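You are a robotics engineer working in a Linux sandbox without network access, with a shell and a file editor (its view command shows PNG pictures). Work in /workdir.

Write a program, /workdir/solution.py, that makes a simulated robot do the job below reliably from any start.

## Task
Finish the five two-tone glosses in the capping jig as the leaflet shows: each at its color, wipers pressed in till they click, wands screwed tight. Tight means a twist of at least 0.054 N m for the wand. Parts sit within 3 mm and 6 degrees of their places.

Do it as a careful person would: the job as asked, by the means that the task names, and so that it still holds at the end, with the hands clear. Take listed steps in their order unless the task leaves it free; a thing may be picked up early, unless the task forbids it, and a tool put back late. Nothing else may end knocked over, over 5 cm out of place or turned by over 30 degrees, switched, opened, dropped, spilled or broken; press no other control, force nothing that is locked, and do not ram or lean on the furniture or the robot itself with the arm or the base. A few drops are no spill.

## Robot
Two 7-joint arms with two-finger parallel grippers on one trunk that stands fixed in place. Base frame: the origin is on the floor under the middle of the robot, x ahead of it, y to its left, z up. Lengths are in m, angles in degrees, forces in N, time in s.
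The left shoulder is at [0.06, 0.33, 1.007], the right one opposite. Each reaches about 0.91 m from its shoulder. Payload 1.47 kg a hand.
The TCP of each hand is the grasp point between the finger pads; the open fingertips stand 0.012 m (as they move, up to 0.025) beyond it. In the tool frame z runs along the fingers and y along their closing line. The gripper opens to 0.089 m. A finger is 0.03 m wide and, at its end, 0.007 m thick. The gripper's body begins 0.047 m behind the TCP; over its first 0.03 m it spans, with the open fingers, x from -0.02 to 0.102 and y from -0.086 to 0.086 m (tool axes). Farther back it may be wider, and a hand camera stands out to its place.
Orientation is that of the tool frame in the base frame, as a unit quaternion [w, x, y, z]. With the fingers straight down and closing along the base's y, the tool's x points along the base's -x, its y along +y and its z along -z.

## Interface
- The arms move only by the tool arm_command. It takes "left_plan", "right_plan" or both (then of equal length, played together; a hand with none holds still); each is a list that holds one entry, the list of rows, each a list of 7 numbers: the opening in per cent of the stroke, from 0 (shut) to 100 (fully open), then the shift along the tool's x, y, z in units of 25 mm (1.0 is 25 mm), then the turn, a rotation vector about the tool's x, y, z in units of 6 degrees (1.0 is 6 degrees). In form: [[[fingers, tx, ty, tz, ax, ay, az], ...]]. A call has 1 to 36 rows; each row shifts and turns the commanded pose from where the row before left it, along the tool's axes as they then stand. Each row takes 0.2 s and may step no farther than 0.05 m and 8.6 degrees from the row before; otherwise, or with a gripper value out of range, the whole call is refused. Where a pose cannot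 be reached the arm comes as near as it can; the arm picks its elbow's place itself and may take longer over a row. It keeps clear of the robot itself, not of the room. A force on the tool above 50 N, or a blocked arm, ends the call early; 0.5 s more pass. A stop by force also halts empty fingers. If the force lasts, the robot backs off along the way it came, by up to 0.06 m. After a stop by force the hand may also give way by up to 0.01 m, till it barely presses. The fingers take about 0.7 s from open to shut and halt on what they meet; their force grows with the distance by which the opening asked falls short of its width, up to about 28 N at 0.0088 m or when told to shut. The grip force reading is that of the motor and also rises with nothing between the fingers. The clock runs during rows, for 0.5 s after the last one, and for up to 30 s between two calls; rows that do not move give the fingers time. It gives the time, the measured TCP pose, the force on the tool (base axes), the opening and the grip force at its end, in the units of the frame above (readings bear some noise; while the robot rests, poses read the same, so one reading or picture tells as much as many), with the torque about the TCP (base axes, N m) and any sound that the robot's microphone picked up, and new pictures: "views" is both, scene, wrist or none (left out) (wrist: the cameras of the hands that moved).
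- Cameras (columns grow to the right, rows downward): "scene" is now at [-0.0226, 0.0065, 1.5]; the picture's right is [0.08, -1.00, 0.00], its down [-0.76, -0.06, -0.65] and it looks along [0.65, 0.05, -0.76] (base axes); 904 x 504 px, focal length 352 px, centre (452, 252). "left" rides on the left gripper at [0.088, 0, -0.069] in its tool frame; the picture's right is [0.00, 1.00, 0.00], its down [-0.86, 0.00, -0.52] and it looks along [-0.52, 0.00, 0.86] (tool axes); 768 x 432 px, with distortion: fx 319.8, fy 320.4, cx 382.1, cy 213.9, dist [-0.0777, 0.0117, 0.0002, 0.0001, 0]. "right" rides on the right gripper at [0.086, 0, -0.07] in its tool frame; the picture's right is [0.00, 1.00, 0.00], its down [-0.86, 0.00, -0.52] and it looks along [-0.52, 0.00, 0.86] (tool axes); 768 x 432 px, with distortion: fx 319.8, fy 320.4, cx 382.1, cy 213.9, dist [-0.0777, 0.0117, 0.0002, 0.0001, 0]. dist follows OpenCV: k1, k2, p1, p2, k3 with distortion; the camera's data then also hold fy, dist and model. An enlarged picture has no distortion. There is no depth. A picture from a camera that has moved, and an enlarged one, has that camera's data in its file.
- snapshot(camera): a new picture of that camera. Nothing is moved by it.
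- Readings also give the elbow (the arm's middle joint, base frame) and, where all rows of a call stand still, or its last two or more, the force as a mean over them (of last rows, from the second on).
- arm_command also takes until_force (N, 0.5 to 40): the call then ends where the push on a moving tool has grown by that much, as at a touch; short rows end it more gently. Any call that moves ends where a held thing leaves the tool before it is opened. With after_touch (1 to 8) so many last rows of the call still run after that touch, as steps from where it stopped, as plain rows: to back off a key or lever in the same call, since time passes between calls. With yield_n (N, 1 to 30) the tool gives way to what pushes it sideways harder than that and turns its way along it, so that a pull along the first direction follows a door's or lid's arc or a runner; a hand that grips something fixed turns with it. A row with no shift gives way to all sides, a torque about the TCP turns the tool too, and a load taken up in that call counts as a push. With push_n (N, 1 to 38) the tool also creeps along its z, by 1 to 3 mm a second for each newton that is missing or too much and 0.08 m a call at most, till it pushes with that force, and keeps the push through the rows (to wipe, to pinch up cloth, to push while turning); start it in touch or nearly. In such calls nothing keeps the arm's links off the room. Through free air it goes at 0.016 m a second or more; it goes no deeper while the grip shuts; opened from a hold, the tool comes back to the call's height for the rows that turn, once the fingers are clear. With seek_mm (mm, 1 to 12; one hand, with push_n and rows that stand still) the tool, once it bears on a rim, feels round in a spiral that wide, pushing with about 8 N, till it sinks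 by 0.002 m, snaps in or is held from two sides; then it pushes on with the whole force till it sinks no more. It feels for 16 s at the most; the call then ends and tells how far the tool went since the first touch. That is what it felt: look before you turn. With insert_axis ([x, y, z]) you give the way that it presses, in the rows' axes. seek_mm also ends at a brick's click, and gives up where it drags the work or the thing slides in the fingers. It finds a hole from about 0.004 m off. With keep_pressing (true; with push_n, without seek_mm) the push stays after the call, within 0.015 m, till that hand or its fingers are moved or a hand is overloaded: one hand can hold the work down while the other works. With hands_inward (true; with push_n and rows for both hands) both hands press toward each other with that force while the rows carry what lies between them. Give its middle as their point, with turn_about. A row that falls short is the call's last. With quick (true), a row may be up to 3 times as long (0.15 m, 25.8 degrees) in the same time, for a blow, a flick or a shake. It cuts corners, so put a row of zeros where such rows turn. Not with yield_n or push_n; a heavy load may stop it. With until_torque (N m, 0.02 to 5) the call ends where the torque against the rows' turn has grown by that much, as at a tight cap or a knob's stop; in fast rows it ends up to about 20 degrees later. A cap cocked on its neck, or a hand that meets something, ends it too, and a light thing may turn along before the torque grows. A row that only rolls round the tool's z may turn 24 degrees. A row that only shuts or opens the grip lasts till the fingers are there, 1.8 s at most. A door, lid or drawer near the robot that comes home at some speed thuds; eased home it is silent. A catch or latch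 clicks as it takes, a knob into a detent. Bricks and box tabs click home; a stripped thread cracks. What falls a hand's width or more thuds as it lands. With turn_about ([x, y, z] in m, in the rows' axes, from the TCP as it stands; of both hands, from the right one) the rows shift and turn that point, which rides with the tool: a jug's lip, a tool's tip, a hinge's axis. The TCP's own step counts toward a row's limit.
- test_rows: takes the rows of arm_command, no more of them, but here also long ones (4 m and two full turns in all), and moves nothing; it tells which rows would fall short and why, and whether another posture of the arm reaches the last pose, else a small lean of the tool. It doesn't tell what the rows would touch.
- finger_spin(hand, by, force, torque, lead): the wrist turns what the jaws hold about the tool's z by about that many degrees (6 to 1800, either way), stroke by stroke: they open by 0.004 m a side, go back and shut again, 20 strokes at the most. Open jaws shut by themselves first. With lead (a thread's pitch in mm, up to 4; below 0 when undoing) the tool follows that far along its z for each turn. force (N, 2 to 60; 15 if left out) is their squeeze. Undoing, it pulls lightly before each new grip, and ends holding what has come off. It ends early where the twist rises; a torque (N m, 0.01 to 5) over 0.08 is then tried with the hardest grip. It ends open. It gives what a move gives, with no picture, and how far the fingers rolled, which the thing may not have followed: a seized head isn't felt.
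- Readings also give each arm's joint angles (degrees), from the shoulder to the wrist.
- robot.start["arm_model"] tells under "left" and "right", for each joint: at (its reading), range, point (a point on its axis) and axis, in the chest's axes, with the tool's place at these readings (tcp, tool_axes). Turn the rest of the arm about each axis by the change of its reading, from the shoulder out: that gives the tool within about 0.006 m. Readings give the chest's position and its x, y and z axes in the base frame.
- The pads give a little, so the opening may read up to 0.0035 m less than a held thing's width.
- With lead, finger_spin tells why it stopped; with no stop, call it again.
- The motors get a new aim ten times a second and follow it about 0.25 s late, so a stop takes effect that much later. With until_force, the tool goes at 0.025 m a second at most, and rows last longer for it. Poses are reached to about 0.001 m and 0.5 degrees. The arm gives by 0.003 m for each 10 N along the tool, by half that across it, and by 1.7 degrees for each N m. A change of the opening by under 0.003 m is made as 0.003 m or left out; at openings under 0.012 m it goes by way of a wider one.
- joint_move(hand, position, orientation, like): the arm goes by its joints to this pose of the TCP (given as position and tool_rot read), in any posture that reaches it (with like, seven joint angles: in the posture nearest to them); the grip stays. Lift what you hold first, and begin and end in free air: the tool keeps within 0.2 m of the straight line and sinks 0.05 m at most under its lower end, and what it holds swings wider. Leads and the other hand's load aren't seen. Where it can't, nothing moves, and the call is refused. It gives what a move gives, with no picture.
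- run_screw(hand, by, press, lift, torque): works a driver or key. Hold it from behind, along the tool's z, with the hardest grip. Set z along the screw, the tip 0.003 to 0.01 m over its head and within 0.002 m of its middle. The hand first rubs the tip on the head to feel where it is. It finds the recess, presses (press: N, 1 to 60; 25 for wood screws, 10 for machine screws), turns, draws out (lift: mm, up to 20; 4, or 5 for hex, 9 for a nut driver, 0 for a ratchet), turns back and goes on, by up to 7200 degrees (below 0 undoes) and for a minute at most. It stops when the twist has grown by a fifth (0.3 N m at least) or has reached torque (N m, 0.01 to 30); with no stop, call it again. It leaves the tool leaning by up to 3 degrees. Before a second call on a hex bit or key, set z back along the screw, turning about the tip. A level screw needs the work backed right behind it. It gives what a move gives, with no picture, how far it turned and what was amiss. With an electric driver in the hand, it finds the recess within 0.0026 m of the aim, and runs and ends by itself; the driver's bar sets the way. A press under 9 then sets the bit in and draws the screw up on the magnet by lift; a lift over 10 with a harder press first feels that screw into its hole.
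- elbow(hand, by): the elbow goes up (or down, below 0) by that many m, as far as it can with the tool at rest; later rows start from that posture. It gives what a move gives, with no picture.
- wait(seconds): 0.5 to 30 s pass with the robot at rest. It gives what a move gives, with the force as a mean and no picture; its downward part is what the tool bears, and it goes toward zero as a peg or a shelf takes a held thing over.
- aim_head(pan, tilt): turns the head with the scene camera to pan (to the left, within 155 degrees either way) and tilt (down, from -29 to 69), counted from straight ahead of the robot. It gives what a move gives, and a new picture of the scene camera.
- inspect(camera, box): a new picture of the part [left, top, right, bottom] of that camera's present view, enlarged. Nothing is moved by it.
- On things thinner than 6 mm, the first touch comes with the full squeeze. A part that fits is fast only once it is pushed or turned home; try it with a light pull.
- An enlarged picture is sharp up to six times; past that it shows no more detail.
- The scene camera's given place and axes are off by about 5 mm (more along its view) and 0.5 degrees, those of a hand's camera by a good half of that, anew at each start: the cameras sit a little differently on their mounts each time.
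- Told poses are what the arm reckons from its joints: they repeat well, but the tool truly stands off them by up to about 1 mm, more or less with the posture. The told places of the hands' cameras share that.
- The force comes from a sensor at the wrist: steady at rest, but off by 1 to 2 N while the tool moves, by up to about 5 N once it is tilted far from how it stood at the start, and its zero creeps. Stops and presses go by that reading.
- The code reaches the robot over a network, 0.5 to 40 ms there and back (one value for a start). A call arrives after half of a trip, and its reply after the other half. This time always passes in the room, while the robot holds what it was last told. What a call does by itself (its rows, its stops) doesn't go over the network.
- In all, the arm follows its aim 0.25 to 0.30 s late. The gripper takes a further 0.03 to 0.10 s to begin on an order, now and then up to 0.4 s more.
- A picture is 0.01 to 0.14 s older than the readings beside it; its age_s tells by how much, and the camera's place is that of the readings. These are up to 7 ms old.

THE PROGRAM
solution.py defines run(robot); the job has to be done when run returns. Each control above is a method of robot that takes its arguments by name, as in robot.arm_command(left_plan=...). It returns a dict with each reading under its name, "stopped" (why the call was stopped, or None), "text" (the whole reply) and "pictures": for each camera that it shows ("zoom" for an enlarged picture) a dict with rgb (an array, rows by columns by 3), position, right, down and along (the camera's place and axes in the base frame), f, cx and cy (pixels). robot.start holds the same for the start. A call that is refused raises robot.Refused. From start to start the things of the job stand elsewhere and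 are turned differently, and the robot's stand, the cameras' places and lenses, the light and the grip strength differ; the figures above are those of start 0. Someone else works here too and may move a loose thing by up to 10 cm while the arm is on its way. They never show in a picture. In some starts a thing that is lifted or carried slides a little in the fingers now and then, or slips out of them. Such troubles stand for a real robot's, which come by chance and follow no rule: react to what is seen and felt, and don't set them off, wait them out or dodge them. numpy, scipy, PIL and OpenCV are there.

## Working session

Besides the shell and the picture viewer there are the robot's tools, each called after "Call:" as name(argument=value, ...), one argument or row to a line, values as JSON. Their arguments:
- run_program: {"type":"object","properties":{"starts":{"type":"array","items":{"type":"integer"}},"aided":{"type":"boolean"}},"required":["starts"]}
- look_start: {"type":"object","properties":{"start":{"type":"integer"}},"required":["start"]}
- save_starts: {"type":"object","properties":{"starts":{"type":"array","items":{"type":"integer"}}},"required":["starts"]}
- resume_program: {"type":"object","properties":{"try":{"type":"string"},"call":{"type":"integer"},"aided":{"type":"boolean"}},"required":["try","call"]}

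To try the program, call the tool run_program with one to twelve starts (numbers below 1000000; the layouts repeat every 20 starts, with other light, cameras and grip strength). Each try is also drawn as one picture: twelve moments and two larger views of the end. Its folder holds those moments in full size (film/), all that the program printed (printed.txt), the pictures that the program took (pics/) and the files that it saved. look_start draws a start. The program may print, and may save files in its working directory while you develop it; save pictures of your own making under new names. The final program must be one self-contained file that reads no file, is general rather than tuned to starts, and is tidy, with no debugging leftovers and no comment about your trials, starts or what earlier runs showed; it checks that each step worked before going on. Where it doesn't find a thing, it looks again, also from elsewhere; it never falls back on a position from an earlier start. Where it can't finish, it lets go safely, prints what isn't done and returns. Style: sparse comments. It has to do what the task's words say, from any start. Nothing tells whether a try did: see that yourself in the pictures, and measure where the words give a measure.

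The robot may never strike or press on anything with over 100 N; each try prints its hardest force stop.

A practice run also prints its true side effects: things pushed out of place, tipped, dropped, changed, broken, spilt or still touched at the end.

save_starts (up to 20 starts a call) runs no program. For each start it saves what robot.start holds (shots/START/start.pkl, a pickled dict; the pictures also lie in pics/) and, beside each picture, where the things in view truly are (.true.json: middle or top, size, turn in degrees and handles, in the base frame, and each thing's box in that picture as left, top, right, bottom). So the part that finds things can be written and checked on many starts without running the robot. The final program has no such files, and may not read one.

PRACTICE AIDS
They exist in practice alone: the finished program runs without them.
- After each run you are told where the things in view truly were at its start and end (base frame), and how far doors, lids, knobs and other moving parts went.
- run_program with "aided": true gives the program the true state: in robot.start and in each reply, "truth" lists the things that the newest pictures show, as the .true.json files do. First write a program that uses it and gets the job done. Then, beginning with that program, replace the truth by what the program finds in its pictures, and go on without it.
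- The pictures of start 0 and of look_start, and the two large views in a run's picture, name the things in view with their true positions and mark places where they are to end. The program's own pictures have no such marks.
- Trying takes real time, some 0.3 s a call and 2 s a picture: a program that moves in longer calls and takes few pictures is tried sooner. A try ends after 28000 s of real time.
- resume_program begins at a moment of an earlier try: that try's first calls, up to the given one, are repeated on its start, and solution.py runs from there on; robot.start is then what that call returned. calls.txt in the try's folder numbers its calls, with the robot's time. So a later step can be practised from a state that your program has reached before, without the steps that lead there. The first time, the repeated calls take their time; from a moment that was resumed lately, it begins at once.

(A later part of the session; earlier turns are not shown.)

```bash
cd /workdir && cat src/p2_things.py
```

```text
def scan(view, outline, height, yaws, cell, count):
    """The likeliest places of a flat outline that lies level at this height."""
    rays = np.column_stack([(np.array([[0, 0], [0, 1], [1, 0], [1, 1]]) * view.size - view.centre) / view.focal,
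                            np.ones(4)]) @ view.camera.R.T
    corners = view.camera.p + rays * ((height - view.camera.p[2]) / np.minimum(rays[:, 2:], -0.3))
    xs, ys = (np.arange(corners[:, k].min(), corners[:, k].max(), cell) for k in (0, 1))
    plane = np.stack(np.meshgrid(xs, ys, [height], indexing='ij'), -1)[:, :, 0]
    seen = view.inside(view.project(plane))
    bins = np.round(np.degrees(np.arctan2(outline[:, 4], outline[:, 3])))
    responses = {}

    def response(angle, sign):
        key = round(angle / 15) % (24 if sign else 12), sign
        if key not in responses:
            step = view.contrast(*view.normals(plane, level(15 * key[0])), sign, cell / view.pixel_size(corners.mean(0)))
            responses[key] = np.pad(seen * step / (step + 0.1), pad).astype(np.float32)
        return responses[key]

    pad = int(np.linalg.norm(outline[:, :2], axis=1).max() / cell) + 2
    scores = np.zeros((len(yaws),) + seen.shape, np.float32)
    for score, yaw in zip(scores, yaws):
        spots = np.round(outline[:, :3] @ turn(UP * yaw).T / cell).astype(int) + pad
        for (i, j, _), angle, sign in zip(spots, bins + yaw, outline[:, 6]):
            score += response(angle, sign)[i:i + len(xs), j:j + len(ys)]
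    best = scores.max(0)
    peaks = np.argwhere((best == cv2.dilate(best, np.ones((15, 15)))) & (best > 0))
    peaks = peaks[np.argsort(-best[tuple(peaks.T)])[:count]]
    return [upright(plane[i, j], yaws[scores[:, i, j].argmax()]) for i, j in peaks]


def hue(colours):
    """Angle and strength of the median colour."""
    r, g, b = np.median(np.log(colours.reshape(-1, 3) + 8), axis=0)
    chroma = np.array([r - (g + b) / 2, (g - b) * math.sqrt(0.75)])
    return bearing(chroma), float(np.linalg.norm(chroma))


def patch(middle, across, down):
    steps = np.linspace(-1, 1, 9)
    return (middle + steps[:, None, None] * across + steps[None, :, None] * down).reshape(-1, 3) * MM


# ---------------------------------------------------------------- the things
# Sizes are in mm. The frame of a thing lies in the middle of its top.

def rectangle(y, half_x, half_y, counts):
    c = [[-half_x, y - half_y, 0], [half_x, y - half_y, 0], [half_x, y + half_y, 0], [-half_x, y + half_y, 0]]
    return np.vstack([segment(c[k], c[(k + 1) % 4], counts[k % 2]) for k in range(4)])


def unhidden(outline, eye, radius, z):
    """Leaves out what a level disc hides."""
    points = outline[:, :3] / MM
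    crossing = points + (eye - points) * ((z - points[:, 2:]) / (eye[2] - points[:, 2:]))
    return outline[(points[:, 2] >= z) | (np.hypot(crossing[:, 0], crossing[:, 1]) > radius + 0.3)]


def seen_from(pose, eye):
    return pose.inverse().apply(eye) / MM


def finger_outline(gap, sides):
    lines = [segment([16.8, 6.88, -3], [16.8, 6.88, -12], 10), segment([15.8, 3.3, -1.6], [15.8, 5.8, -1.6], 6),
             segment([-10, 0, -1.5], [12, 0, -1.5], 16), segment([-13.8, 0, -5], [-13.8, 0, -27], 16)]
    if gap < 0.06:
        lines += [segment([8.43, 14, -17], [8.43, 14, -33], 12), segment([8.43, 9.5, -11.5], [8.43, 11.5, -11.5], 5)]
    finger = np.vstack(lines) + [0, gap / 2, fingertip(gap), 0, 0, 0, 0]
    outline = np.vstack([finger * [1, side, 1, 1, side, 1, 1] for side in sides])
    return lambda pose, eye: outline


POCKETS = (-100, -50, 0, 50, 100)
JIG_OUTLINE = np.vstack([rectangle(0, 31.75, 129.9, (8, 30))] + [rectangle(y, 12.78, 12.78, (6, 6)) for y in POCKETS])
JIG_TOP = 0.794


def jig_outline(pose, eye):
    return JIG_OUTLINE


def barrel_body(eye, in_pocket):
    shown = [eye @ level(90 * k) > 13 for k in range(4)]
    rules = [(-15, 16, -2)] + ([] if in_pocket else [(-63.05, 16, 2), (-70.4, 8, 0)])
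    lines = [arc(8.5, -12, 12, bearing(eye), 140)] if math.hypot(*eye[:2]) > 30 else []
    for k in range(4):
        out, across = level(90 * k), level(90 * k + 90)
        for z, count, sign in [(-11.2, 8, 0)] + rules * int(shown[k]):
            lines.append(segment(12 * out - 10 * across + UP * z, 12 * out + 10 * across + UP * z, count, sign))
        if shown[k] != shown[(k + 1) % 4]:
            corner = 11.83 * (out + across)
            lines.append(segment(corner - UP * 17, corner - UP * (45 if in_pocket else 63), 12))
    return unhidden(unhidden(np.vstack(lines), eye, 8.5, 0), eye, 8.5, -6)


NECK = np.vstack([arc(8.4, 0, 30), arc(6.9, 0, 30, sign=-1)])
FLANGE = np.vstack([arc(8.63, 0, 40), arc(5.8, 0, 32)])
CAP = arc(10.85, 0, 44)


def barrel_outline(pose, eye):
    return np.vstack([NECK, barrel_body(seen_from(pose, eye), False)])


def neck_outline(pose, eye):
    return np.vstack([NECK, barrel_body(seen_from(pose, eye), True)])


def flange_outline(pose, eye):
    return FLANGE


def wiper_outline(pose, eye):
    eye = seen_from(pose, eye)
    return unhidden(np.vstack([FLANGE, arc(6.05, -14.2, 16, bearing(eye), 150)]), eye, 8.63, 0)


def wand_outline(pose, eye):
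    eye = seen_from(pose, eye)
    half = math.degrees(math.acos(min(1.0, 11.95 / math.hypot(*eye[:2]))))
    flanks = [11.95 * level(bearing(eye) + side * half) for side in (-1, 1)]
    below = [arc(11.95, -36.2, 20, bearing(eye), 2 * half)] + [segment(f - UP * 4, f - UP * 34, 10) for f in flanks]
    return np.vstack([CAP, *below]) if half > 30 else CAP


def barrel_hue(view, pose):
    eye = seen_from(pose, view.camera.p)
    face = level(90 * round(bearing(eye) / 90))
    return hue(view.colours(pose.apply(patch(12 * face - 26 * UP, 8 * np.cross(UP, face), 8 * UP))))


def brightness(view, pose, radius):
    return float(np.median(view.colours(pose.apply(arc(radius, 0, 24)[:, :3])).mean(1)))


def is_barrel(view, pose):
    eye = seen_from(pose, view.camera.p)
    return np.abs(eye[:2]).max() > 12 + 0.12 * eye[2] and barrel_hue(view, pose)[1] > 0.2


def is_wiper(view, pose):
    return brightness(view, pose, 7.2) > 1.15 * brightness(view, pose, 3.5)


def is_wand(view, pose):
    angle, strength = hue(view.colours(pose.apply(patch(0 * UP, 6 * X, 6 * Y))))
    return abs(wrap(angle - 45)) < 30 and strength > 0.15


class Kind:
    """A kind of part. Its top stands `stored` over the jig's top on its tray and `placed` when put in.
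    The point `depth` under its top is held at the tool's point `pinch`."""

    def __init__(self, name, outline, top, looks_right, **sizes):
        self.name, self.outline, self.top, self.looks_right = name, outline, top, looks_right
        self.square = sizes.pop('square', False)
        self.least_lean = sizes.pop('least_lean', 0)
        self.__dict__.update({key: np.multiply(value, MM) for key, value in sizes.items()})


BARREL = Kind('barrel', barrel_outline, NECK, is_barrel, square=True, stored=41, placed=47, length=71, width=24,
              opening=31, depth=19, pinch=(0, 0, 10), tray=(-50, 280, 0))
WIPER = Kind('wiper', wiper_outline, FLANGE, is_wiper, least_lean=20, stored=-14, placed=50, length=16, width=17.2,
             opening=27, depth=1, pinch=(-4, 0, 19), tray=(-100, -300, 0))
WAND = Kind('wand', wand_outline, CAP, is_wand, stored=56, placed=77, length=83, width=24,
            opening=32, depth=14, pinch=(0, 0, 10), tray=(-20, -300, 0))


def locate(view, outline, guess, span, yaw_span=0):
    """Fits a thing that stands upright at a known height."""
    sights = [(view, outline)]
    freedoms = np.vstack([shifts(X, Y), turns(UP)])
    step = max(0.5, span / 8)
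    pose = search(sights, guess, freedoms, (span, span, yaw_span), (step, step, 4), 0.7 * step * MM)
    return refine(sights, pose, freedoms, (3, 3, 3 if yaw_span else 0.01), (5, 3, 3, 2))


def find_parts(view, kind, height):
    found = []
    for guess in scan(view, kind.top, height, [0], MM, 14):
        pose, share = locate(view, kind.outline, guess, 1.5, 44 * kind.square)
        if share > 0.6 and kind.looks_right(view, pose):
            found.append(pose)
    return found
```

```bash
cd /workdir && cat src/p3_hand.py
```

```text
# ---------------------------------------------------------------- the arms

STROKE = 0.089


class Hand:
    def __init__(self, robot, name):
        self.robot, self.name = robot, name
        self.side = 1 if name == 'left' else -1
        self.sounds = ''
        self.read(robot.start)
        self.aim, self.opening = self.pose, self.gap
        self.lens = robot.start['pictures'][name]
        axes = Rotation.from_matrix(np.column_stack([self.lens[key] for key in ('right', 'down', 'along')]))
        self.told_mount = self.mount = self.pose.inverse() @ Pose(axes.as_matrix(), self.lens['position'])
        model = robot.start['arm_model'][name]
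        joints = np.array(model['point'])
        self.shoulder = joints[1] + robot.start['chest position']
        self.span = np.linalg.norm(joints[3] - joints[1]) + np.linalg.norm(joints[5] - joints[3])
        wrist = self.pose.R.T @ (model['tcp'] - joints[5])
        self.wrist_back, self.wrist_aside = wrist[2], math.hypot(*wrist[:2])

    def read(self, reply):
        w, x, y, z = reply[self.name + '_tool_rot']
        self.pose = Pose(Rotation.from_quat([x, y, z, w]).as_matrix(), reply[self.name + '_position'])
        self.gap = reply[self.name + '_finger_gap']
        self.force = np.array(reply[self.name + '_force'])
        self.torque = np.array(reply[self.name + '_wrist_torque'])
        self.roll = reply[self.name + '_joint angles'][6]
        self.sounds += str(reply.get('heard', ''))

    def reaches(self, pose):
        to_wrist = pose.R.T @ (pose.p - self.shoulder) - UP * self.wrist_back
        return math.hypot(to_wrist[2], math.hypot(*to_wrist[:2]) - self.wrist_aside) < self.span - 0.024

    def heading_to(self, point):
        return bearing(point - self.shoulder)

    def lean_for(self, stations, least=0):
        """The smallest lean that reaches all of these pairs of a point and a heading."""
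        for lean in range(least, 46):
            if all(self.reaches(Pose(facing(heading, lean), point)) for point, heading in stations):
                return lean
        raise Trouble(f'a place is out of reach of the {self.name} arm')

    def row(self, shift=(0, 0, 0), rotation=(0, 0, 0)):
        return [min(100.0, 100 * self.opening / STROKE), *map(float, np.divide(shift, 0.025)),
                *map(float, np.divide(rotation, 6))]

    def send(self, rows, **limits):
        """Runs the rows; tells whether one of the limits ended them."""
        for first in range(0, len(rows), 36):
            reply = self.robot.arm_command(**{self.name + '_plan': [rows[first:first + 36]]}, **limits)
            self.read(reply)
            if reply['stopped']:
                self.aim = self.pose
                if not limits:
                    raise Trouble(f'the {self.name} arm was stopped: {reply["stopped"]}')
                return True
        if np.linalg.norm(self.pose.p - self.aim.p) > 2 * MM or np.abs(rotvec(self.pose.R.T @ self.aim.R)).max() > 1.5:
            self.aim = self.pose
        return False

    def move(self, *poses, step=0.04, rest=1, **limits):
        rows = []
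        for pose in poses:
            start = self.aim
            count = math.ceil(max(np.linalg.norm(pose.p - start.p) / step,
                                  np.linalg.norm(rotvec(start.R.T @ pose.R)) / 8.4, 1))
            for k in range(count):
                following = start.towards(pose, (k + 1) / count)
                change = self.aim.inverse() @ following
                rows.append(self.row(change.p, rotvec(change.R)))
                self.aim = following
        return self.send(rows + [self.row()] * rest, **limits)

    def travel(self, target, height):
        """Up, across at this height of the TCP or higher, and down."""
        over = [pose.raised(max(0.0, height - pose.p[2])) for pose in (self.aim, target)]
        self.move(*over, target, step=0.035, rest=2)
        if np.linalg.norm(self.pose.p - target.p) > 6 * MM:
            raise Trouble(f'the {self.name} arm fell short')

    def home_in(self, target, clearances):
        """Comes down towards the target in stages, each of which takes out most of the error of the last."""
        for clearance in clearances:
            self.aim = self.aim.towards(self.pose, 0.7)
            self.move(target.raised(clearance * MM), step=0.01)
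        self.aim = self.aim.towards(self.pose, 0.5)

    def open_to(self, opening):
        self.opening = opening
        self.send([self.row()])

    def look(self, points=None, margin=0.0):
        """A picture, enlarged round these points if there are any."""
        if points is None:
            reply = self.robot.snapshot(camera=self.name)
        else:
            whole = View(self.lens, self.pose @ self.mount)
            uv = whole.project(np.atleast_2d(points))
            half = np.ptp(uv, axis=0) / 2 + margin / whole.pixel_size(np.atleast_2d(points).mean(0))
            half = whole.size * np.clip((half / whole.size).max(), 0.1, 0.5)
            middle = np.clip((uv.min(0) + uv.max(0)) / 2, half, whole.size - half)
            box = [int(round(v)) for v in (*(middle - half), *(middle + half))]
            reply = self.robot.inspect(camera=self.name, box=box)
        return View(next(iter(reply['pictures'].values())), self.pose @ self.mount)

    def calibrate(self):
        """Finds how the camera really sits, from the outline of the fingers."""
        sights = []
        for opening, groups in ((STROKE, ([-1], [1])), (0.05, ([-1, 1],)), (0.02, ([-1, 1],))):
            self.opening = opening
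            self.send([self.row()] * 6)
            for sides in groups:
                shape = finger_outline(self.gap, sides)
                view = self.look(self.pose.apply(shape(None, None)[:, :3]), 9 * MM)
                view.camera = self.told_mount
                sights.append((view, shape))
        pose = search(sights, upright([0, 0, 0]), shifts(*self.told_mount.R.T), (6, 6, 12), (1, 1, 2), 0.6 * MM)
        pose, share = refine(sights, pose, np.vstack([shifts(X, Y, UP), turns(X, Y, UP)]), (9, 9, 9, 0.5, 0.5, 0.5),
                             (12, 8, 5, 3, 3, 2))
        if share > 0.8:
            self.mount = pose.inverse() @ self.told_mount
        return share > 0.8

    def park(self):
        self.travel(Pose(facing(0, 0), [0.36, 0.36 * self.side, 1.08]), 1.0)

    def get_ready(self):
        """Lifts the hand clear and rolls its camera to the outer side."""
        self.move(self.aim.raised(max(0.0, 1.1 - self.aim.p[2])),
                  Pose(self.aim.R, [0.4, self.aim.p[1] / 2 + 0.15 * self.side, 1.1]))
        angle = wrap(self.aim.yaw)
        if abs(angle) > 90:
            angle = math.copysign(angle % 360 if self.roll * self.side > 0 else -angle % 360, self.roll * self.side)
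        count = math.ceil(abs(angle) / 23) or 1
        self.aim = self.aim @ upright([0, 0, 0], angle)
        self.send([self.row(rotation=UP * angle / count)] * count + [self.row()])
        self.park()
```

```bash
cd /workdir && cat src/p4_job.py
```

```text
# ---------------------------------------------------------------- the job

SEATED_WIPER = 49 * MM
SEATED_WAND = 72.5 * MM
THREAD_PITCH = 3 * MM
FIRM_TWIST = 0.12


class Job:
    def __init__(self, robot):
        self.left, self.right = Hand(robot, 'left'), Hand(robot, 'right')
        self.busy = None
        self.jig = None
        self.tones = None
        self.stock = {kind: [] for kind in (BARREL, WIPER, WAND)}
        self.done = {step: set() for step in ('barrel', 'wiper', 'click', 'wand', 'twist')}

    def use(self, hand):
        if self.busy not in (None, hand):
            self.busy.park()
        self.busy = hand
        return hand

    def height(self, over_jig):
        return self.jig.p[2] + over_jig

    def pocket(self, index, over_jig=0.0):
        return self.jig @ upright([0, POCKETS[index] * MM, over_jig])

    def clear_height(self, hanging=0.0):
        """The TCP's height at which the fingers, or what hangs from them, pass over all parts."""
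        return self.height(WAND.placed) + 0.014 + max(hanging, 0.035)

    def stand_at(self, hand, offset, lean):
        hand.travel(Pose(facing(self.jig.yaw, lean), self.jig.apply(np.array(offset) * MM)), self.clear_height())

    # ---- looking round

    def find_jig(self, hand):
        for spot in ([0.55, 0.05], [0.62, 0.05], [0.48, 0.05], [0.55, -0.12], [0.55, 0.2]):
            hand.travel(Pose(facing(0, 31), [*spot, 1.06]), 1.06)
            view = hand.look()
            for guess in scan(view, JIG_OUTLINE, JIG_TOP, np.arange(-45, 46, 3), 2 * MM, 3):
                pose, share = self.fit_jig(view, guess)
                if share > 0.87:
                    self.jig = pose
                    return
        raise Trouble('the jig was not found')

    @staticmethod
    def fit_jig(view, guess, span=8):
        sights = [(view, jig_outline)]
        freedoms = np.vstack([shifts(X, Y, UP), turns(UP)])
        pose = search(sights, guess, freedoms, (span, span, 1.5 * span, span // 4), (span / 4, span / 4, span / 3, 1),
                      span / 6 * MM)
        return refine(sights, pose, freedoms, (9, 9, 9, 3), (5, 3, 3, 2))

    def calibrate(self, hand):
        for offset in ([-90, 0, 56], [-60, 0, 120], [-90, 70, 56], [-90, -70, 56]):
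            self.stand_at(hand, offset, 31)
            if hand.calibrate():
                return
        raise Trouble(f'the {hand.name} camera does not show the fingers clearly')

    def read_jig(self, hand):
        """Measures the jig from close by and gives the hues of its labels."""
        for offset in ([-125, 0, 80], [-125, 0, 120], [-150, 20, 100]):
            self.stand_at(hand, offset, 31)
            view = hand.look(self.jig.apply(JIG_OUTLINE[:, :3]), 15 * MM)
            pose, share = self.fit_jig(view, self.jig)
            labels = [hue(view.colours(pose.apply(patch(np.array([-32, y, -17]), 8 * Y, 3 * UP)))) for y in POCKETS]
            if share > 0.8 and all(strength > 0.2 for _, strength in labels):
                self.jig = pose
                return [angle for angle, _ in labels]
        raise Trouble('the labels of the jig could not be read')

    def in_jig(self, point):
        x, y, _ = self.jig.inverse().apply(point)
        return abs(x) < 0.035 and abs(y) < 0.133

    def survey(self, hand, kind):
        """Finds the parts of a kind that are still to be put in; gives them with the views that showed them."""
        wanted = len(POCKETS) - len(self.done[kind.name])
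        found = []
        hand.open_to(STROKE)
        for shift in ([0, 0], [-60, -60 * hand.side], [60, 60 * hand.side], [-60, 60 * hand.side], [60, -60 * hand.side]):
            middle = self.jig.apply(kind.tray + np.array([*shift, 0]) * MM) + UP * kind.stored
            stand = np.array([middle[0] + 0.04, middle[1], 1.06 if hand is self.left else 0.96])
            hand.travel(Pose(facing(0, hand.lean_for([(stand, 0)], 12)), stand), stand[2])
            view = hand.look(middle + np.array([[0.09, 0.17, 0], [-0.09, -0.17, 0]]), 0.02)
            for pose in find_parts(view, kind, middle[2]):
                if not self.in_jig(pose.p) and all(apart(pose.p, other.p) > 0.015 for other, _ in found):
                    found.append((pose, view))
            if len(found) >= wanted:
                break
        hand.open_to(kind.opening)
        if not found:
            raise Trouble(f'no {kind.name} was found')
        self.stock[kind] = sorted((pose for pose, _ in found), key=lambda pose: pose.p[1] * hand.side)
        return found

    def match_colours(self, hand, labels):
        hues = [barrel_hue(view, pose)[0] for pose, view in self.survey(hand, BARREL)]
        self.tones = list(labels)
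        for barrel, index in zip(*linear_sum_assignment(wrap(np.subtract.outer(hues, labels)) ** 2)):
            self.tones[index] = hues[barrel]

    # ---- picking up

    def heading_for(self, hand, kind, pose):
        return wrap(pose.yaw, 90) if kind.square else hand.heading_to(pose.p)

    @staticmethod
    def grasp_of(kind, pose, heading, lean):
        R = facing(heading, lean)
        return Pose(R, pose.p - UP * kind.depth - R @ kind.pinch)

    def plan_grasp(self, hand, kind, part, indices):
        """A grasp whose lean also reaches these pockets."""
        places = [part] + [self.pocket(index) for index in indices]
        height = self.clear_height(kind.length)
        stations = [(np.array([*pose.p[:2], height]), self.heading_for(hand, kind, pose)) for pose in places]
        return self.grasp_of(kind, part, stations[0][1], hand.lean_for(stations, kind.least_lean))

    def pick(self, hand, kind, index=None):
        """Takes a part and lifts it; gives its pose in the hand and its pocket."""
        for _ in range(6):
            if not self.stock[kind]:
                self.survey(hand, kind)
            if abs(hand.opening - kind.opening) > MM:
                hand.open_to(kind.opening)
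            part = self.stock[kind].pop(0)
            over = self.plan_grasp(hand, kind, part, [] if kind.square else [index]).raised(kind.depth + 0.032)
            hand.travel(over, self.clear_height())
            view = hand.look([part.p, part.p - UP * kind.length], 0.028)
            part, share = locate(view, kind.outline, part, 6, 8 * kind.square)
            if share < 0.55 or not kind.looks_right(view, part):
                self.stock[kind] = []
                continue
            if kind.square:
                index = int(np.argmin(np.abs(wrap(np.subtract(self.tones, barrel_hue(view, part)[0])))))
            grasp = self.plan_grasp(hand, kind, part, [index])
            hand.move(grasp.raised(kind.depth + 0.03), step=0.02)
            hand.home_in(grasp, [kind.depth / MM + 20])
            blocked = hand.move(grasp, step=0.005, until_force=4)
            if not blocked:
                hand.open_to(0.0)
                if abs(hand.gap - kind.width) < 2 * MM:
                    held = hand.pose.inverse() @ upright(part.p, grasp.yaw)
                    held.p[1] = 0.0
                    hand.move(hand.aim.raised(0.012), step=0.004, rest=0)
                    return held, index
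                hand.open_to(kind.opening)
            hand.move(over, step=0.02)
            self.stock[kind] = []
        raise Trouble(f'no {kind.name} could be picked up')

    def fit_held(self, hand, kind, held, view):
        """The pose of a part in the hand, where it may have slid or swung; None if it is gone."""
        if abs(hand.gap - kind.width) > 3 * MM:
            return None
        tool = hand.pose
        sights = [(view, kind.outline)]
        freedoms = np.vstack([shifts(*tool.R.T), turns(tool.R[:, 1])])
        guesses = [tool @ held, search(sights, tool @ held, freedoms, (6, 0, 12, 10), (0.75, 1, 1, 2), 0.4 * MM)]
        (kept, kept_share), (slid, slid_share) = (
            refine(sights, guess, freedoms, (3, 0.1, 3, 0.5), (8, 5, 3, 3, 2)) for guess in guesses)
        return tool.inverse() @ (slid if slid_share > kept_share + 0.03 else kept)

    # ---- putting in

    def aim_at(self, hand, kind, held, index):
        """Carries a part to its place and measures both there. Gives the held pose and where the part's top goes."""
        mouth = self.pocket(index, {BARREL: 0.0, WIPER: BARREL.placed, WAND: SEATED_WIPER}[kind])
        heading = self.heading_for(hand, kind, mouth)
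        waiting = upright(mouth.p + UP * (kind.length + 0.012) - level(heading) * 0.018 * (not kind.square), heading)
        hand.travel(waiting @ held.inverse(), self.clear_height(kind.length))
        top = (hand.pose @ held).p
        view = hand.look([top, top - UP * kind.length, mouth.p, mouth.p - UP * 0.02], 0.035 if kind.square else 0.018)
        held = self.fit_held(hand, kind, held, view)
        if held is None:
            raise Trouble(f'a {kind.name} slipped out')
        if kind is BARREL:
            jig, share = self.fit_jig(view, self.jig, 3)
            found = jig @ self.jig.inverse() @ mouth
        else:
            found, share = locate(view, neck_outline if kind is WIPER else flange_outline, mouth, 3)
        return held, upright(found.p + UP * (self.height(kind.placed) - mouth.p[2]), heading)

    def insert(self, hand, kind, held, index):
        sink = {BARREL: 24, WIPER: 13, WAND: 55}[kind] * MM
        slack = {BARREL: 2, WIPER: 9, WAND: 3}[kind] * MM
        for attempt in range(7):
            held, seat = self.aim_at(hand, kind, held, index)
            target = seat.shifted(level(72 * attempt) * 0.7 * MM * (attempt > 1)) @ held.inverse()
            hand.move(target.raised(sink + 0.012))
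            hand.home_in(target.raised(sink), (7, 3))
            hand.move(target.raised(0.004 if kind is WIPER else -0.002), step=0.003, until_force=4)
            if (hand.pose @ held).p[2] - seat.p[2] < slack:
                hand.open_to(kind.opening)
                return seat
            hand.move(target.raised(sink + 0.012), step=0.01)
        raise Trouble(f'a {kind.name} would not go in')

    def press(self, hand, seat, index):
        """Presses a wiper home with the lower edge of the fingertips."""
        heading = hand.heading_to(seat.p)
        lean = hand.lean_for([(seat.p + UP * 0.06, heading)], 3)
        R = facing(heading, lean)
        touch = Pose(R, seat.p - R @ np.array([-min(lean * 2, 12.5) * MM, 0, fingertip(0.006)]))
        hand.move(hand.aim.raised(0.025), step=0.01, rest=0)
        hand.open_to(0.006)
        hand.move(touch.raised(0.015))
        hand.sounds = ''
        hand.move(touch.raised(-0.004), step=0.003, until_force=3)
        for force in (17, 8, 8):
            hand.move(hand.aim.raised(-0.012), step=0.0006, until_force=force)
            if 'snap' in hand.sounds:
                self.done['click'].add(index)
                break
        hand.move(touch.raised(0.02), step=0.01, rest=0)
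        if index not in self.done['click']:
            raise Trouble('a wiper did not click')

    def tighten(self, hand, index):
        cap = self.pocket(index, WAND.placed)
        heading = hand.heading_to(cap.p)
        swing = 70 if hand.lean_for([(cap.p + UP * 0.05, heading)]) == 0 else 45
        lean = hand.lean_for([(cap.p + UP * 0.05, heading + k * swing) for k in (-1, 0, 1)])
        if abs(hand.opening - WAND.opening) > MM:
            hand.open_to(WAND.opening)
        hand.travel(self.grasp_of(WAND, cap, heading, lean).raised(0.045), self.clear_height())
        view = hand.look([cap.p, cap.p - UP * 0.06], 0.025)
        cap, share = locate(view, wand_outline, cap, 3)

        def station(turned, sunk):
            return self.grasp_of(WAND, cap.raised(-sunk), heading + swing - turned, lean)

        angles = np.linspace(0, 2 * swing, round(swing / 4) + 1)
        sunk = 0.0
        hand.move(station(0, -0.045))
        hand.home_in(station(0, 0), [34])
        if hand.move(station(0, 0), step=0.005, until_force=4):
            raise Trouble('the fingers did not get round a cap')
        for _ in range(round(1100 / (2 * swing))):
            zero = hand.torque[2]
            hand.open_to(0.0)
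            path = [station(a, sunk + THREAD_PITCH * a / 360) for a in angles[1:]]
            if hand.move(*path, until_torque=0.05):
                for _ in range(20):
                    if hand.torque[2] - zero >= FIRM_TWIST:
                        self.done['twist'].add(index)
                        break
                    hand.move(hand.aim.turned(turn(-2 * UP), cap.p))
            turned = wrap(heading - hand.pose.yaw) + swing
            sunk = min(sunk + THREAD_PITCH * turned / 360, WAND.placed - SEATED_WAND)
            hand.open_to(WAND.opening)
            if index in self.done['twist']:
                hand.move(hand.aim.raised(0.045), step=0.015, rest=0)
                return
            hand.move(*[station(a, sunk) for a in angles[angles < turned][::-1]])
        raise Trouble('a wand did not come tight')

    def run(self):
        for hand in (self.left, self.right):
            hand.get_ready()
        hand = self.use(self.left)
        self.find_jig(hand)
        self.calibrate(hand)
        self.match_colours(hand, self.read_jig(hand))
        while len(self.done['barrel']) < len(POCKETS):
            held, index = self.pick(hand, BARREL)
            self.insert(hand, BARREL, held, index)
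            self.done['barrel'].add(index)
        hand = self.use(self.right)
        self.calibrate(hand)
        pose, share = self.fit_jig(hand.look(self.jig.apply(JIG_OUTLINE[:, :3]), 15 * MM), self.jig, 4)
        if share > 0.5:
            self.jig = pose
        far_first = range(len(POCKETS) - 1, -1, -1)
        for index in far_first:
            seat = self.insert(hand, WIPER, *self.pick(hand, WIPER, index))
            self.done['wiper'].add(index)
            self.press(hand, seat, index)
        for index in far_first:
            self.insert(hand, WAND, *self.pick(hand, WAND, index))
            self.done['wand'].add(index)
        for index in range(len(POCKETS)):
            self.tighten(self.use(self.left if self.pocket(index).p[1] > 0 else self.right), index)
        self.use(None)


def run(robot):
    job = Job(robot)
    try:
        job.run()
    except (Trouble, robot.Refused) as trouble:
        print('Not finished:', trouble)
```

```bash
cd /workdir && cat src/dev.py build.sh show.py; ls; ls runs runs/013_start6 | head -50
```

```text
# ======== development harness ========
import pickle as _pk, sys as _sys, traceback as _tb, time as _time
_LOG, _TXT = [], open('log.txt', 'w')
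_STATE = dict(truth=None, n=0, pic=0, clock=0)
np.set_printoptions(precision=1, suppress=True, linewidth=200)
def _say(*a):
    print(*a, file=_TXT, flush=True)
def _stack(skip=2):
    f, out = _sys._getframe(skip), []
    while f and len(out) < 4:
        if f.f_code.co_name not in ('send', 'call', 'run', '_run', 'wrapped', '<listcomp>', '<genexpr>', '_look', 'look'): out.append(f.f_code.co_name)
        if f.f_code.co_name in ('run', '_run'): break
        f = f.f_back
    return '/'.join(out[::-1])
class _Proxy:
    def __init__(s, r): s._r = r; s.start = r.start; s.Refused = r.Refused
    def __getattr__(s, name):
        def call(**kw):
            where = _stack()
            rep = getattr(s._r, name)(**kw)
            _STATE['n'] += 1
            if rep.get('truth') is not None and rep.get('pictures'): _STATE['truth'] = rep['truth']
            lim = {k: v for k, v in kw.items() if not k.endswith('_plan')}
            h = 'left' if 'left_plan' in kw or kw.get('hand') == 'left' else 'right'
            if 'clock' in rep and not rep.get('pictures'):
                w, x, y, z = rep[h + '_tool_rot']; R = Rotation.from_quat([x, y, z, w]).as_matrix()
                _say(f"{_STATE['n']:4d} t={rep['clock']:.0f} {h[0]} {where} n={len(kw.get(h + '_plan', [[]])[0])} {lim or ''} p={np.array(rep[h + '_position']) * 1000} h={bearing(R[:, 0]):.1f} l={angle_between(R[:, 2], -UP):.1f} gap={rep[h + '_finger_gap'] * 1000:.1f} gf={rep[h + '_gripper_force']} F={rep[h + '_force']} Tz={rep[h + '_wrist_torque'][2]}", (rep['stopped'] or '')[:75], ('HEARD ' + str(rep['heard'])) if 'heard' in rep else '', [l for l in rep['text'].split('\n') if not l.startswith(('clock', 'left_', 'right_', 'chest', 'head', 'heard', 'stopped')) and 'joints allow' not in l] or '')
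            else:
                _say(f"{_STATE['n']:4d} {name} {where} {lim}")
            return rep
        return call
_look0 = Hand.look
def _look(self, *a, **k):
    v = _look0(self, *a, **k)
    v.tag = _STATE['n']; v.truth = _STATE['truth']
    _LOG.append(dict(n=v.tag, where=_stack(), hand=self.name, png=cv2.imencode('.png', v.rgb)[1], focal=v.focal, centre=v.centre, radial=v.radial, camera=(v.camera.R, v.camera.p), mount=(self.mount.R, self.mount.p), told=(self.told_mount.R, self.told_mount.p), gap=self.gap, truth=v.truth, fits=[]))
    v.entry = _LOG[-1]
    return v
Hand.look = _look
_refine0 = refine
def refine(sights, pose, *a, **k):
    out, share = _refine0(sights, pose, *a, **k)
    view, shape = sights[0]
    name = getattr(shape, '__name__', '')
    for v, sh in sights:
        v.entry['fits'].append(dict(shape=name, R=out.R, p=out.p, share=share, uv=v.project(out.apply(sh(out, v.camera.p)[:, :3]))))
    err = ''
    if view.truth and name != '<lambda>':
        key = {'neck': 'barrel', 'flange': 'wiper'}.get(name.split('_')[0], name.split('_')[0])
        c = [(np.array([*t['centre'][:2], t['foot_top_z'][1]]), t) for t in view.truth if t['name'].endswith(key)]
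        if c:
            p, t = min(c, key=lambda c: np.linalg.norm(c[0] - out.p))
            err = f"err={(out.p - p) * 1000} dyaw={wrap(out.yaw - t['yaw'], 90):.1f} truetilt={t['tilt']}"
    if 'find_parts' not in _stack() or share > 0.5:
        _say(f"       fit {_stack()} {name} p={out.p * 1000} yaw={out.yaw:.1f} tilt={angle_between(out.R[:, 2], UP):.1f} share={share:.2f} moved={(out.p - pose.p) * 1000} {err}")
    return out, share
if hasattr(Job, 'fit_held'):
    _fh = Job.fit_held
    def wrapped(self, hand, kind, held, *a, **k):
        out = _fh(self, hand, kind, held, *a, **k)
        if out is not None: _say(f"       HELD {kind.name} was={held.p * 1000} change={(out.p - held.p) * 1000} turn={rotvec(out.R @ held.R.T)}")
        return out
    Job.fit_held = wrapped
_run = run
def run(robot):
    t0 = _time.time()
    try:
        _run(_Proxy(robot))
    except Exception:
        print(_tb.format_exc())
    finally:
        _pk.dump(_LOG, open('log.pkl', 'wb'))
        print('real', round(_time.time() - t0), 'cpu', round(_time.process_time()))
#!/bin/bash
cd /workdir
cat src/p1_core.py src/p2_things.py src/p3_hand.py src/p4_job.py > prog.py
if [ "$1" = final ]; then cp prog.py solution.py; else cat prog.py src/dev.py $2 > solution.py; fi
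python3 -m py_compile solution.py && wc -l prog.py
import sys, pickle, cv2, numpy as np
def load(run):
    import glob
    return pickle.load(open(glob.glob(f'runs/{run}*/log.pkl')[0], 'rb'))
def pic(e, fits=True, gamma=0.75):
    im = cv2.imdecode(e['png'], 1)[:, :, ::-1]
    im = (255 * (im / 255.) ** gamma).astype(np.uint8).copy()
    if fits:
        for f in e['fits']:
            if f['share'] < 0.5 and len(e['fits']) > 4: continue
            for u, v in f['uv']:
                if abs(u) < 3000 and abs(v) < 3000: cv2.circle(im, (int(round(u)), int(round(v))), 1, (0, 0, 255), -1)
    im = cv2.resize(im, (768, 432))
    cv2.putText(im, f"{e['n']} {e['where']} " + ' '.join(f"{f['share']:.2f}" for f in e['fits'][:6]), (5, 18), 0, 0.55, (0, 255, 255), 1)
    return im
def sheet(ims, cols=2, out='v/a.png', scale=1):
    while len(ims) % cols: ims.append(ims[0] * 0)
    im = np.vstack([np.hstack(ims[i:i + cols]) for i in range(0, len(ims), cols)])
    cv2.imwrite(out, cv2.resize(im, None, fx=scale, fy=scale, interpolation=cv2.INTER_AREA))
if __name__ == '__main__':
    L = load(sys.argv[1]); args = [a for a in sys.argv[2:] if a != 'raw']
    E = [e for e in L if any(str(e['n']) == a or (not a.isdigit() and a in e['where']) for a in args)]
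    n = len(E); cols = 2 if n <= 6 else 3 if n <= 12 else 4
    sheet([pic(e, 'raw' not in sys.argv) for e in E], cols, scale={2: 1, 3: .8, 4: .62}[cols])
__pycache__
build.sh
dv.py
fing6.pkl
fing7.pkl
fingerfit.py
fingerfit2.py
fingerfit3.py
jigfit.py
lib0.py
mont.py
mounts.pkl
partfit.py
pics
prog.py
runs
shots
show.py
solution.py
src
start0
t_dims.py
t_held.py
t_jz.py
t_m.py
t_scan.py
tools.py
v
runs:
002_start7
003_start7
004_start7
005_start7
006_start7
007_start7
008_start7
009_start10
009_start13
009_start17
009_start3
009_start6
009_start7
010_start3
011_start13
012_start6
013_start6

runs/013_start6:
calls.txt
film
film.png
log.pkl
log.txt
pics
printed.txt
solution.py
```

View /workdir/runs/013_start6/film.png

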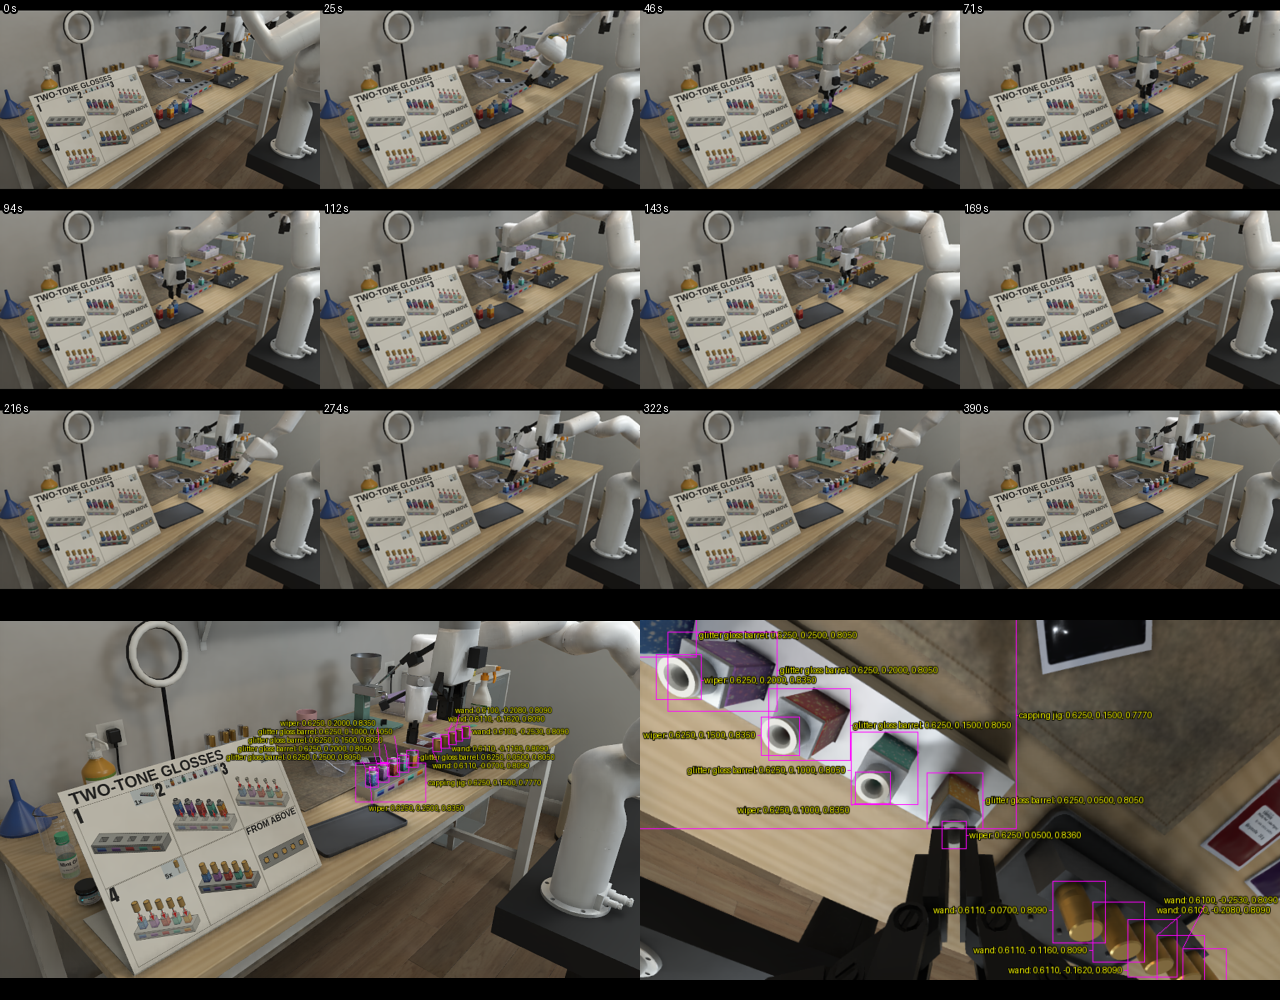

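```bash
cd /workdir && grep -n "press" runs/013_start6/log.txt | cut -c1-220 | head -60; cat runs/013_start6/printed.txt
```

```text
210: 149 t=228 r press/move n=3  p=[621.4 245.6 890.8] h=45.6 l=30.9 gap=26.9 gf=0.1 F=[1.4, 0.3, -0.6] Tz=0.06   
211: 150 t=229 r press/open_to n=1  p=[621.4 245.6 890.9] h=45.6 l=30.9 gap=5.7 gf=0.1 F=[1.3, 0.1, -0.3] Tz=0.07   
212: 151 t=230 r press/move n=2  p=[623.3 248.7 887.1] h=46.0 l=30.9 gap=5.7 gf=0.1 F=[1.1, 0.1, -0.3] Tz=0.06   
213: 152 t=232 r press/move n=8 {'until_force': 3} p=[623.9 248.9 873.6] h=46.0 l=30.9 gap=5.3 gf=0.1 F=[0.9, 0.1, 0.5] Tz=0.04 stopped in row 8 (right hand): the force on the tool changed by as much as   
214: 153 t=237 r press/move n=22 {'until_force': 17} p=[624.5 249.8 872.8] h=45.8 l=31.6 gap=5.3 gf=0.3 F=[-1.3, -2.3, 11.0] Tz=0.05   
215: 154 t=241 r press/move n=22 {'until_force': 8} p=[624.2 249.6 872.4] h=45.8 l=31.4 gap=5.3 gf=0.0 F=[0.9, -0.2, 1.6] Tz=0.07 stopped in row 17 (right hand): the force on the tool changed by as much as HEARD snap 
216: 155 t=242 r press/move n=2  p=[622.9 248.3 890.9] h=45.8 l=30.8 gap=5.7 gf=0.2 F=[1.4, -0.1, -0.5] Tz=0.08   
237: 171 t=264 r press/move n=3  p=[622.6 198.1 891.9] h=43.4 l=22.5 gap=26.5 gf=0.1 F=[0.9, -0.2, -0.4] Tz=0.05   
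238: 172 t=266 r press/open_to n=1  p=[622.7 198.1 891.9] h=43.4 l=22.5 gap=5.3 gf=0.0 F=[0.9, -0.2, -0.3] Tz=0.05   
239: 173 t=267 r press/move n=2  p=[626.2 202.6 887.2] h=43.4 l=20.8 gap=5.3 gf=0.1 F=[0.6, 0.0, -0.1] Tz=0.03   
240: 174 t=269 r press/move n=8 {'until_force': 3} p=[626.9 202.3 872.8] h=43.4 l=20.8 gap=3.6 gf=0.4 F=[0.6, -0.2, 0.9] Tz=0.03 stopped in row 7 (right hand): the force on the tool changed by as much as   
241: 175 t=274 r press/move n=22 {'until_force': 17} p=[627.6 203.2 872. ] h=43.4 l=21.5 gap=3.6 gf=0.1 F=[0.4, -1.2, 9.4] Tz=0.04   
242: 176 t=277 r press/move n=22 {'until_force': 8} p=[627.4 202.9 871.7] h=43.5 l=21.1 gap=3.2 gf=0.1 F=[0.7, 0.4, 1.0] Tz=0.02 stopped in row 16 (right hand): the force on the tool changed by as much as HEARD snap 
243: 177 t=279 r press/move n=3  p=[625.9 202.6 890.9] h=42.9 l=20.7 gap=5.3 gf=0.1 F=[0.7, 0.1, -0.3] Tz=0.04   
264: 193 t=301 r press/move n=3  p=[622.4 148.7 892.5] h=40.2 l=20.8 gap=26.5 gf=0.1 F=[0.7, 0.1, -0.3] Tz=0.03   
265: 194 t=302 r press/open_to n=1  p=[623.2 149.4 892.4] h=40.2 l=20.8 gap=4.8 gf=0.0 F=[0.8, 0.1, -0.3] Tz=0.04   
266: 195 t=304 r press/move n=2  p=[630.1 155.5 886.8] h=40.3 l=13.2 gap=4.8 gf=0.1 F=[0.2, -0.1, 0.1] Tz=0.01   
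267: 196 t=306 r press/move n=8 {'until_force': 3} p=[630.6 155.8 871.7] h=40.3 l=13.1 gap=2.3 gf=0.1 F=[0.4, 0.0, 0.6] Tz=0.01 stopped in row 8 (right hand): the force on the tool changed by as much as   
268: 197 t=311 r press/move n=22 {'until_force': 17} p=[631.8 156.6 870.5] h=40.3 l=13.6 gap=2.3 gf=0.1 F=[-2.5, -2.4, 12.5] Tz=0.01   
269: 198 t=314 r press/move n=22 {'until_force': 8} p=[631.4 156.2 870.6] h=40.1 l=13.4 gap=2.1 gf=0.1 F=[-0.2, -0.3, 2.8] Tz=0.01 stopped in row 16 (right hand): the force on the tool changed by as much as HEARD snap 
270: 199 t=316 r press/move n=3  p=[629.1 155.4 889.1] h=40.7 l=12.9 gap=4.8 gf=0.0 F=[0.4, -0.1, -0.1] Tz=0.02   
291: 215 t=338 r press/move n=3  p=[623.8  99.2 891.1] h=37.6 l=20.3 gap=26.5 gf=0.1 F=[0.8, 0.0, -0.3] Tz=0.03   
292: 216 t=339 r press/open_to n=1  p=[623.8  99.3 891.2] h=37.6 l=20.3 gap=4.8 gf=0.0 F=[0.8, -0.1, -0.3] Tz=0.04   
293: 217 t=340 r press/move n=3  p=[632.8 105.9 885.2] h=37.5 l=6.0 gap=4.8 gf=0.0 F=[0.1, -0.1, 0.0] Tz=0.01   
294: 218 t=343 r press/move n=8 {'until_force': 3} p=[633.6 105.6 870.3] h=37.4 l=6.0 gap=2.3 gf=0.1 F=[0.0, 0.0, 0.8] Tz=0.01 stopped in row 8 (right hand): the force on the tool changed by as much as   
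295: 219 t=348 r press/move n=22 {'until_force': 17} p=[634.6 105.8 869.2] h=37.4 l=6.6 gap=1.3 gf=0.0 F=[-0.4, -1.1, 13.0] Tz=0.01   
296: 220 t=351 r press/move n=22 {'until_force': 8} p=[634.1 105.7 868.8] h=37.4 l=6.2 gap=1.3 gf=0.1 F=[-0.2, -0.2, 2.7] Tz=0.0 stopped in row 14 (right hand): the force on the tool changed by as much as HEARD snap 
297: 221 t=352 r press/move n=3  p=[632.  105.8 889. ] h=37.4 l=6.2 gap=4.8 gf=0.0 F=[-0.1, 0.2, -0.3] Tz=-0.01   
318: 237 t=374 r press/move n=3  p=[623.2  49.2 892.2] h=33.9 l=21.7 gap=26.5 gf=0.1 F=[0.5, 0.1, -0.4] Tz=0.02   
319: 238 t=375 r press/open_to n=1  p=[624.   50.1 892.2] h=33.9 l=21.7 gap=5.3 gf=0.1 F=[0.5, -0.1, -0.4] Tz=0.02   
320: 239 t=376 r press/move n=4  p=[629.5  53.4 884.2] h=34.1 l=3.0 gap=4.8 gf=0.0 F=[-0.5, 0.0, 0.0] Tz=0.0   
321: 240 t=379 r press/move n=8 {'until_force': 3} p=[629.7  53.5 869.8] h=34.1 l=3.0 gap=2.7 gf=0.2 F=[-0.4, 0.1, 1.2] Tz=0.0 stopped in row 8 (right hand): the force on the tool changed by as much as   
322: 241 t=384 r press/move n=22 {'until_force': 17} p=[631.1  54.3 869.8] h=34.1 l=2.9 gap=2.7 gf=0.4 F=[-0.7, -0.3, 2.1] Tz=0.0 stopped in row 22 (right hand): the force on the tool changed by as much as  
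323: 242 t=386 r press/move n=22 {'until_force': 8} p=[630.9  54.3 869.7] h=34.1 l=2.9 gap=2.7 gf=0.3 F=[-0.7, -0.1, 1.6] Tz=-0.01 stopped in row 12 (right hand): the force on the tool changed by as much as  
324: 243 t=390 r press/move n=22 {'until_force': 8} p=[631.3  54.7 869.7] h=34.1 l=2.9 gap=2.3 gf=0.1 F=[-0.7, -0.1, 1.4] Tz=0.0 stopped in row 13 (right hand): the force on the tool changed by as much as  
325: 244 t=390 r press/move n=2  p=[629.1  52.9 888.8] h=34.1 l=3.0 gap=4.8 gf=0.1 F=[-0.1, 0.2, 0.0] Tz=0.0   
Not finished: a wiper did not click
real 361 cpu 16
```

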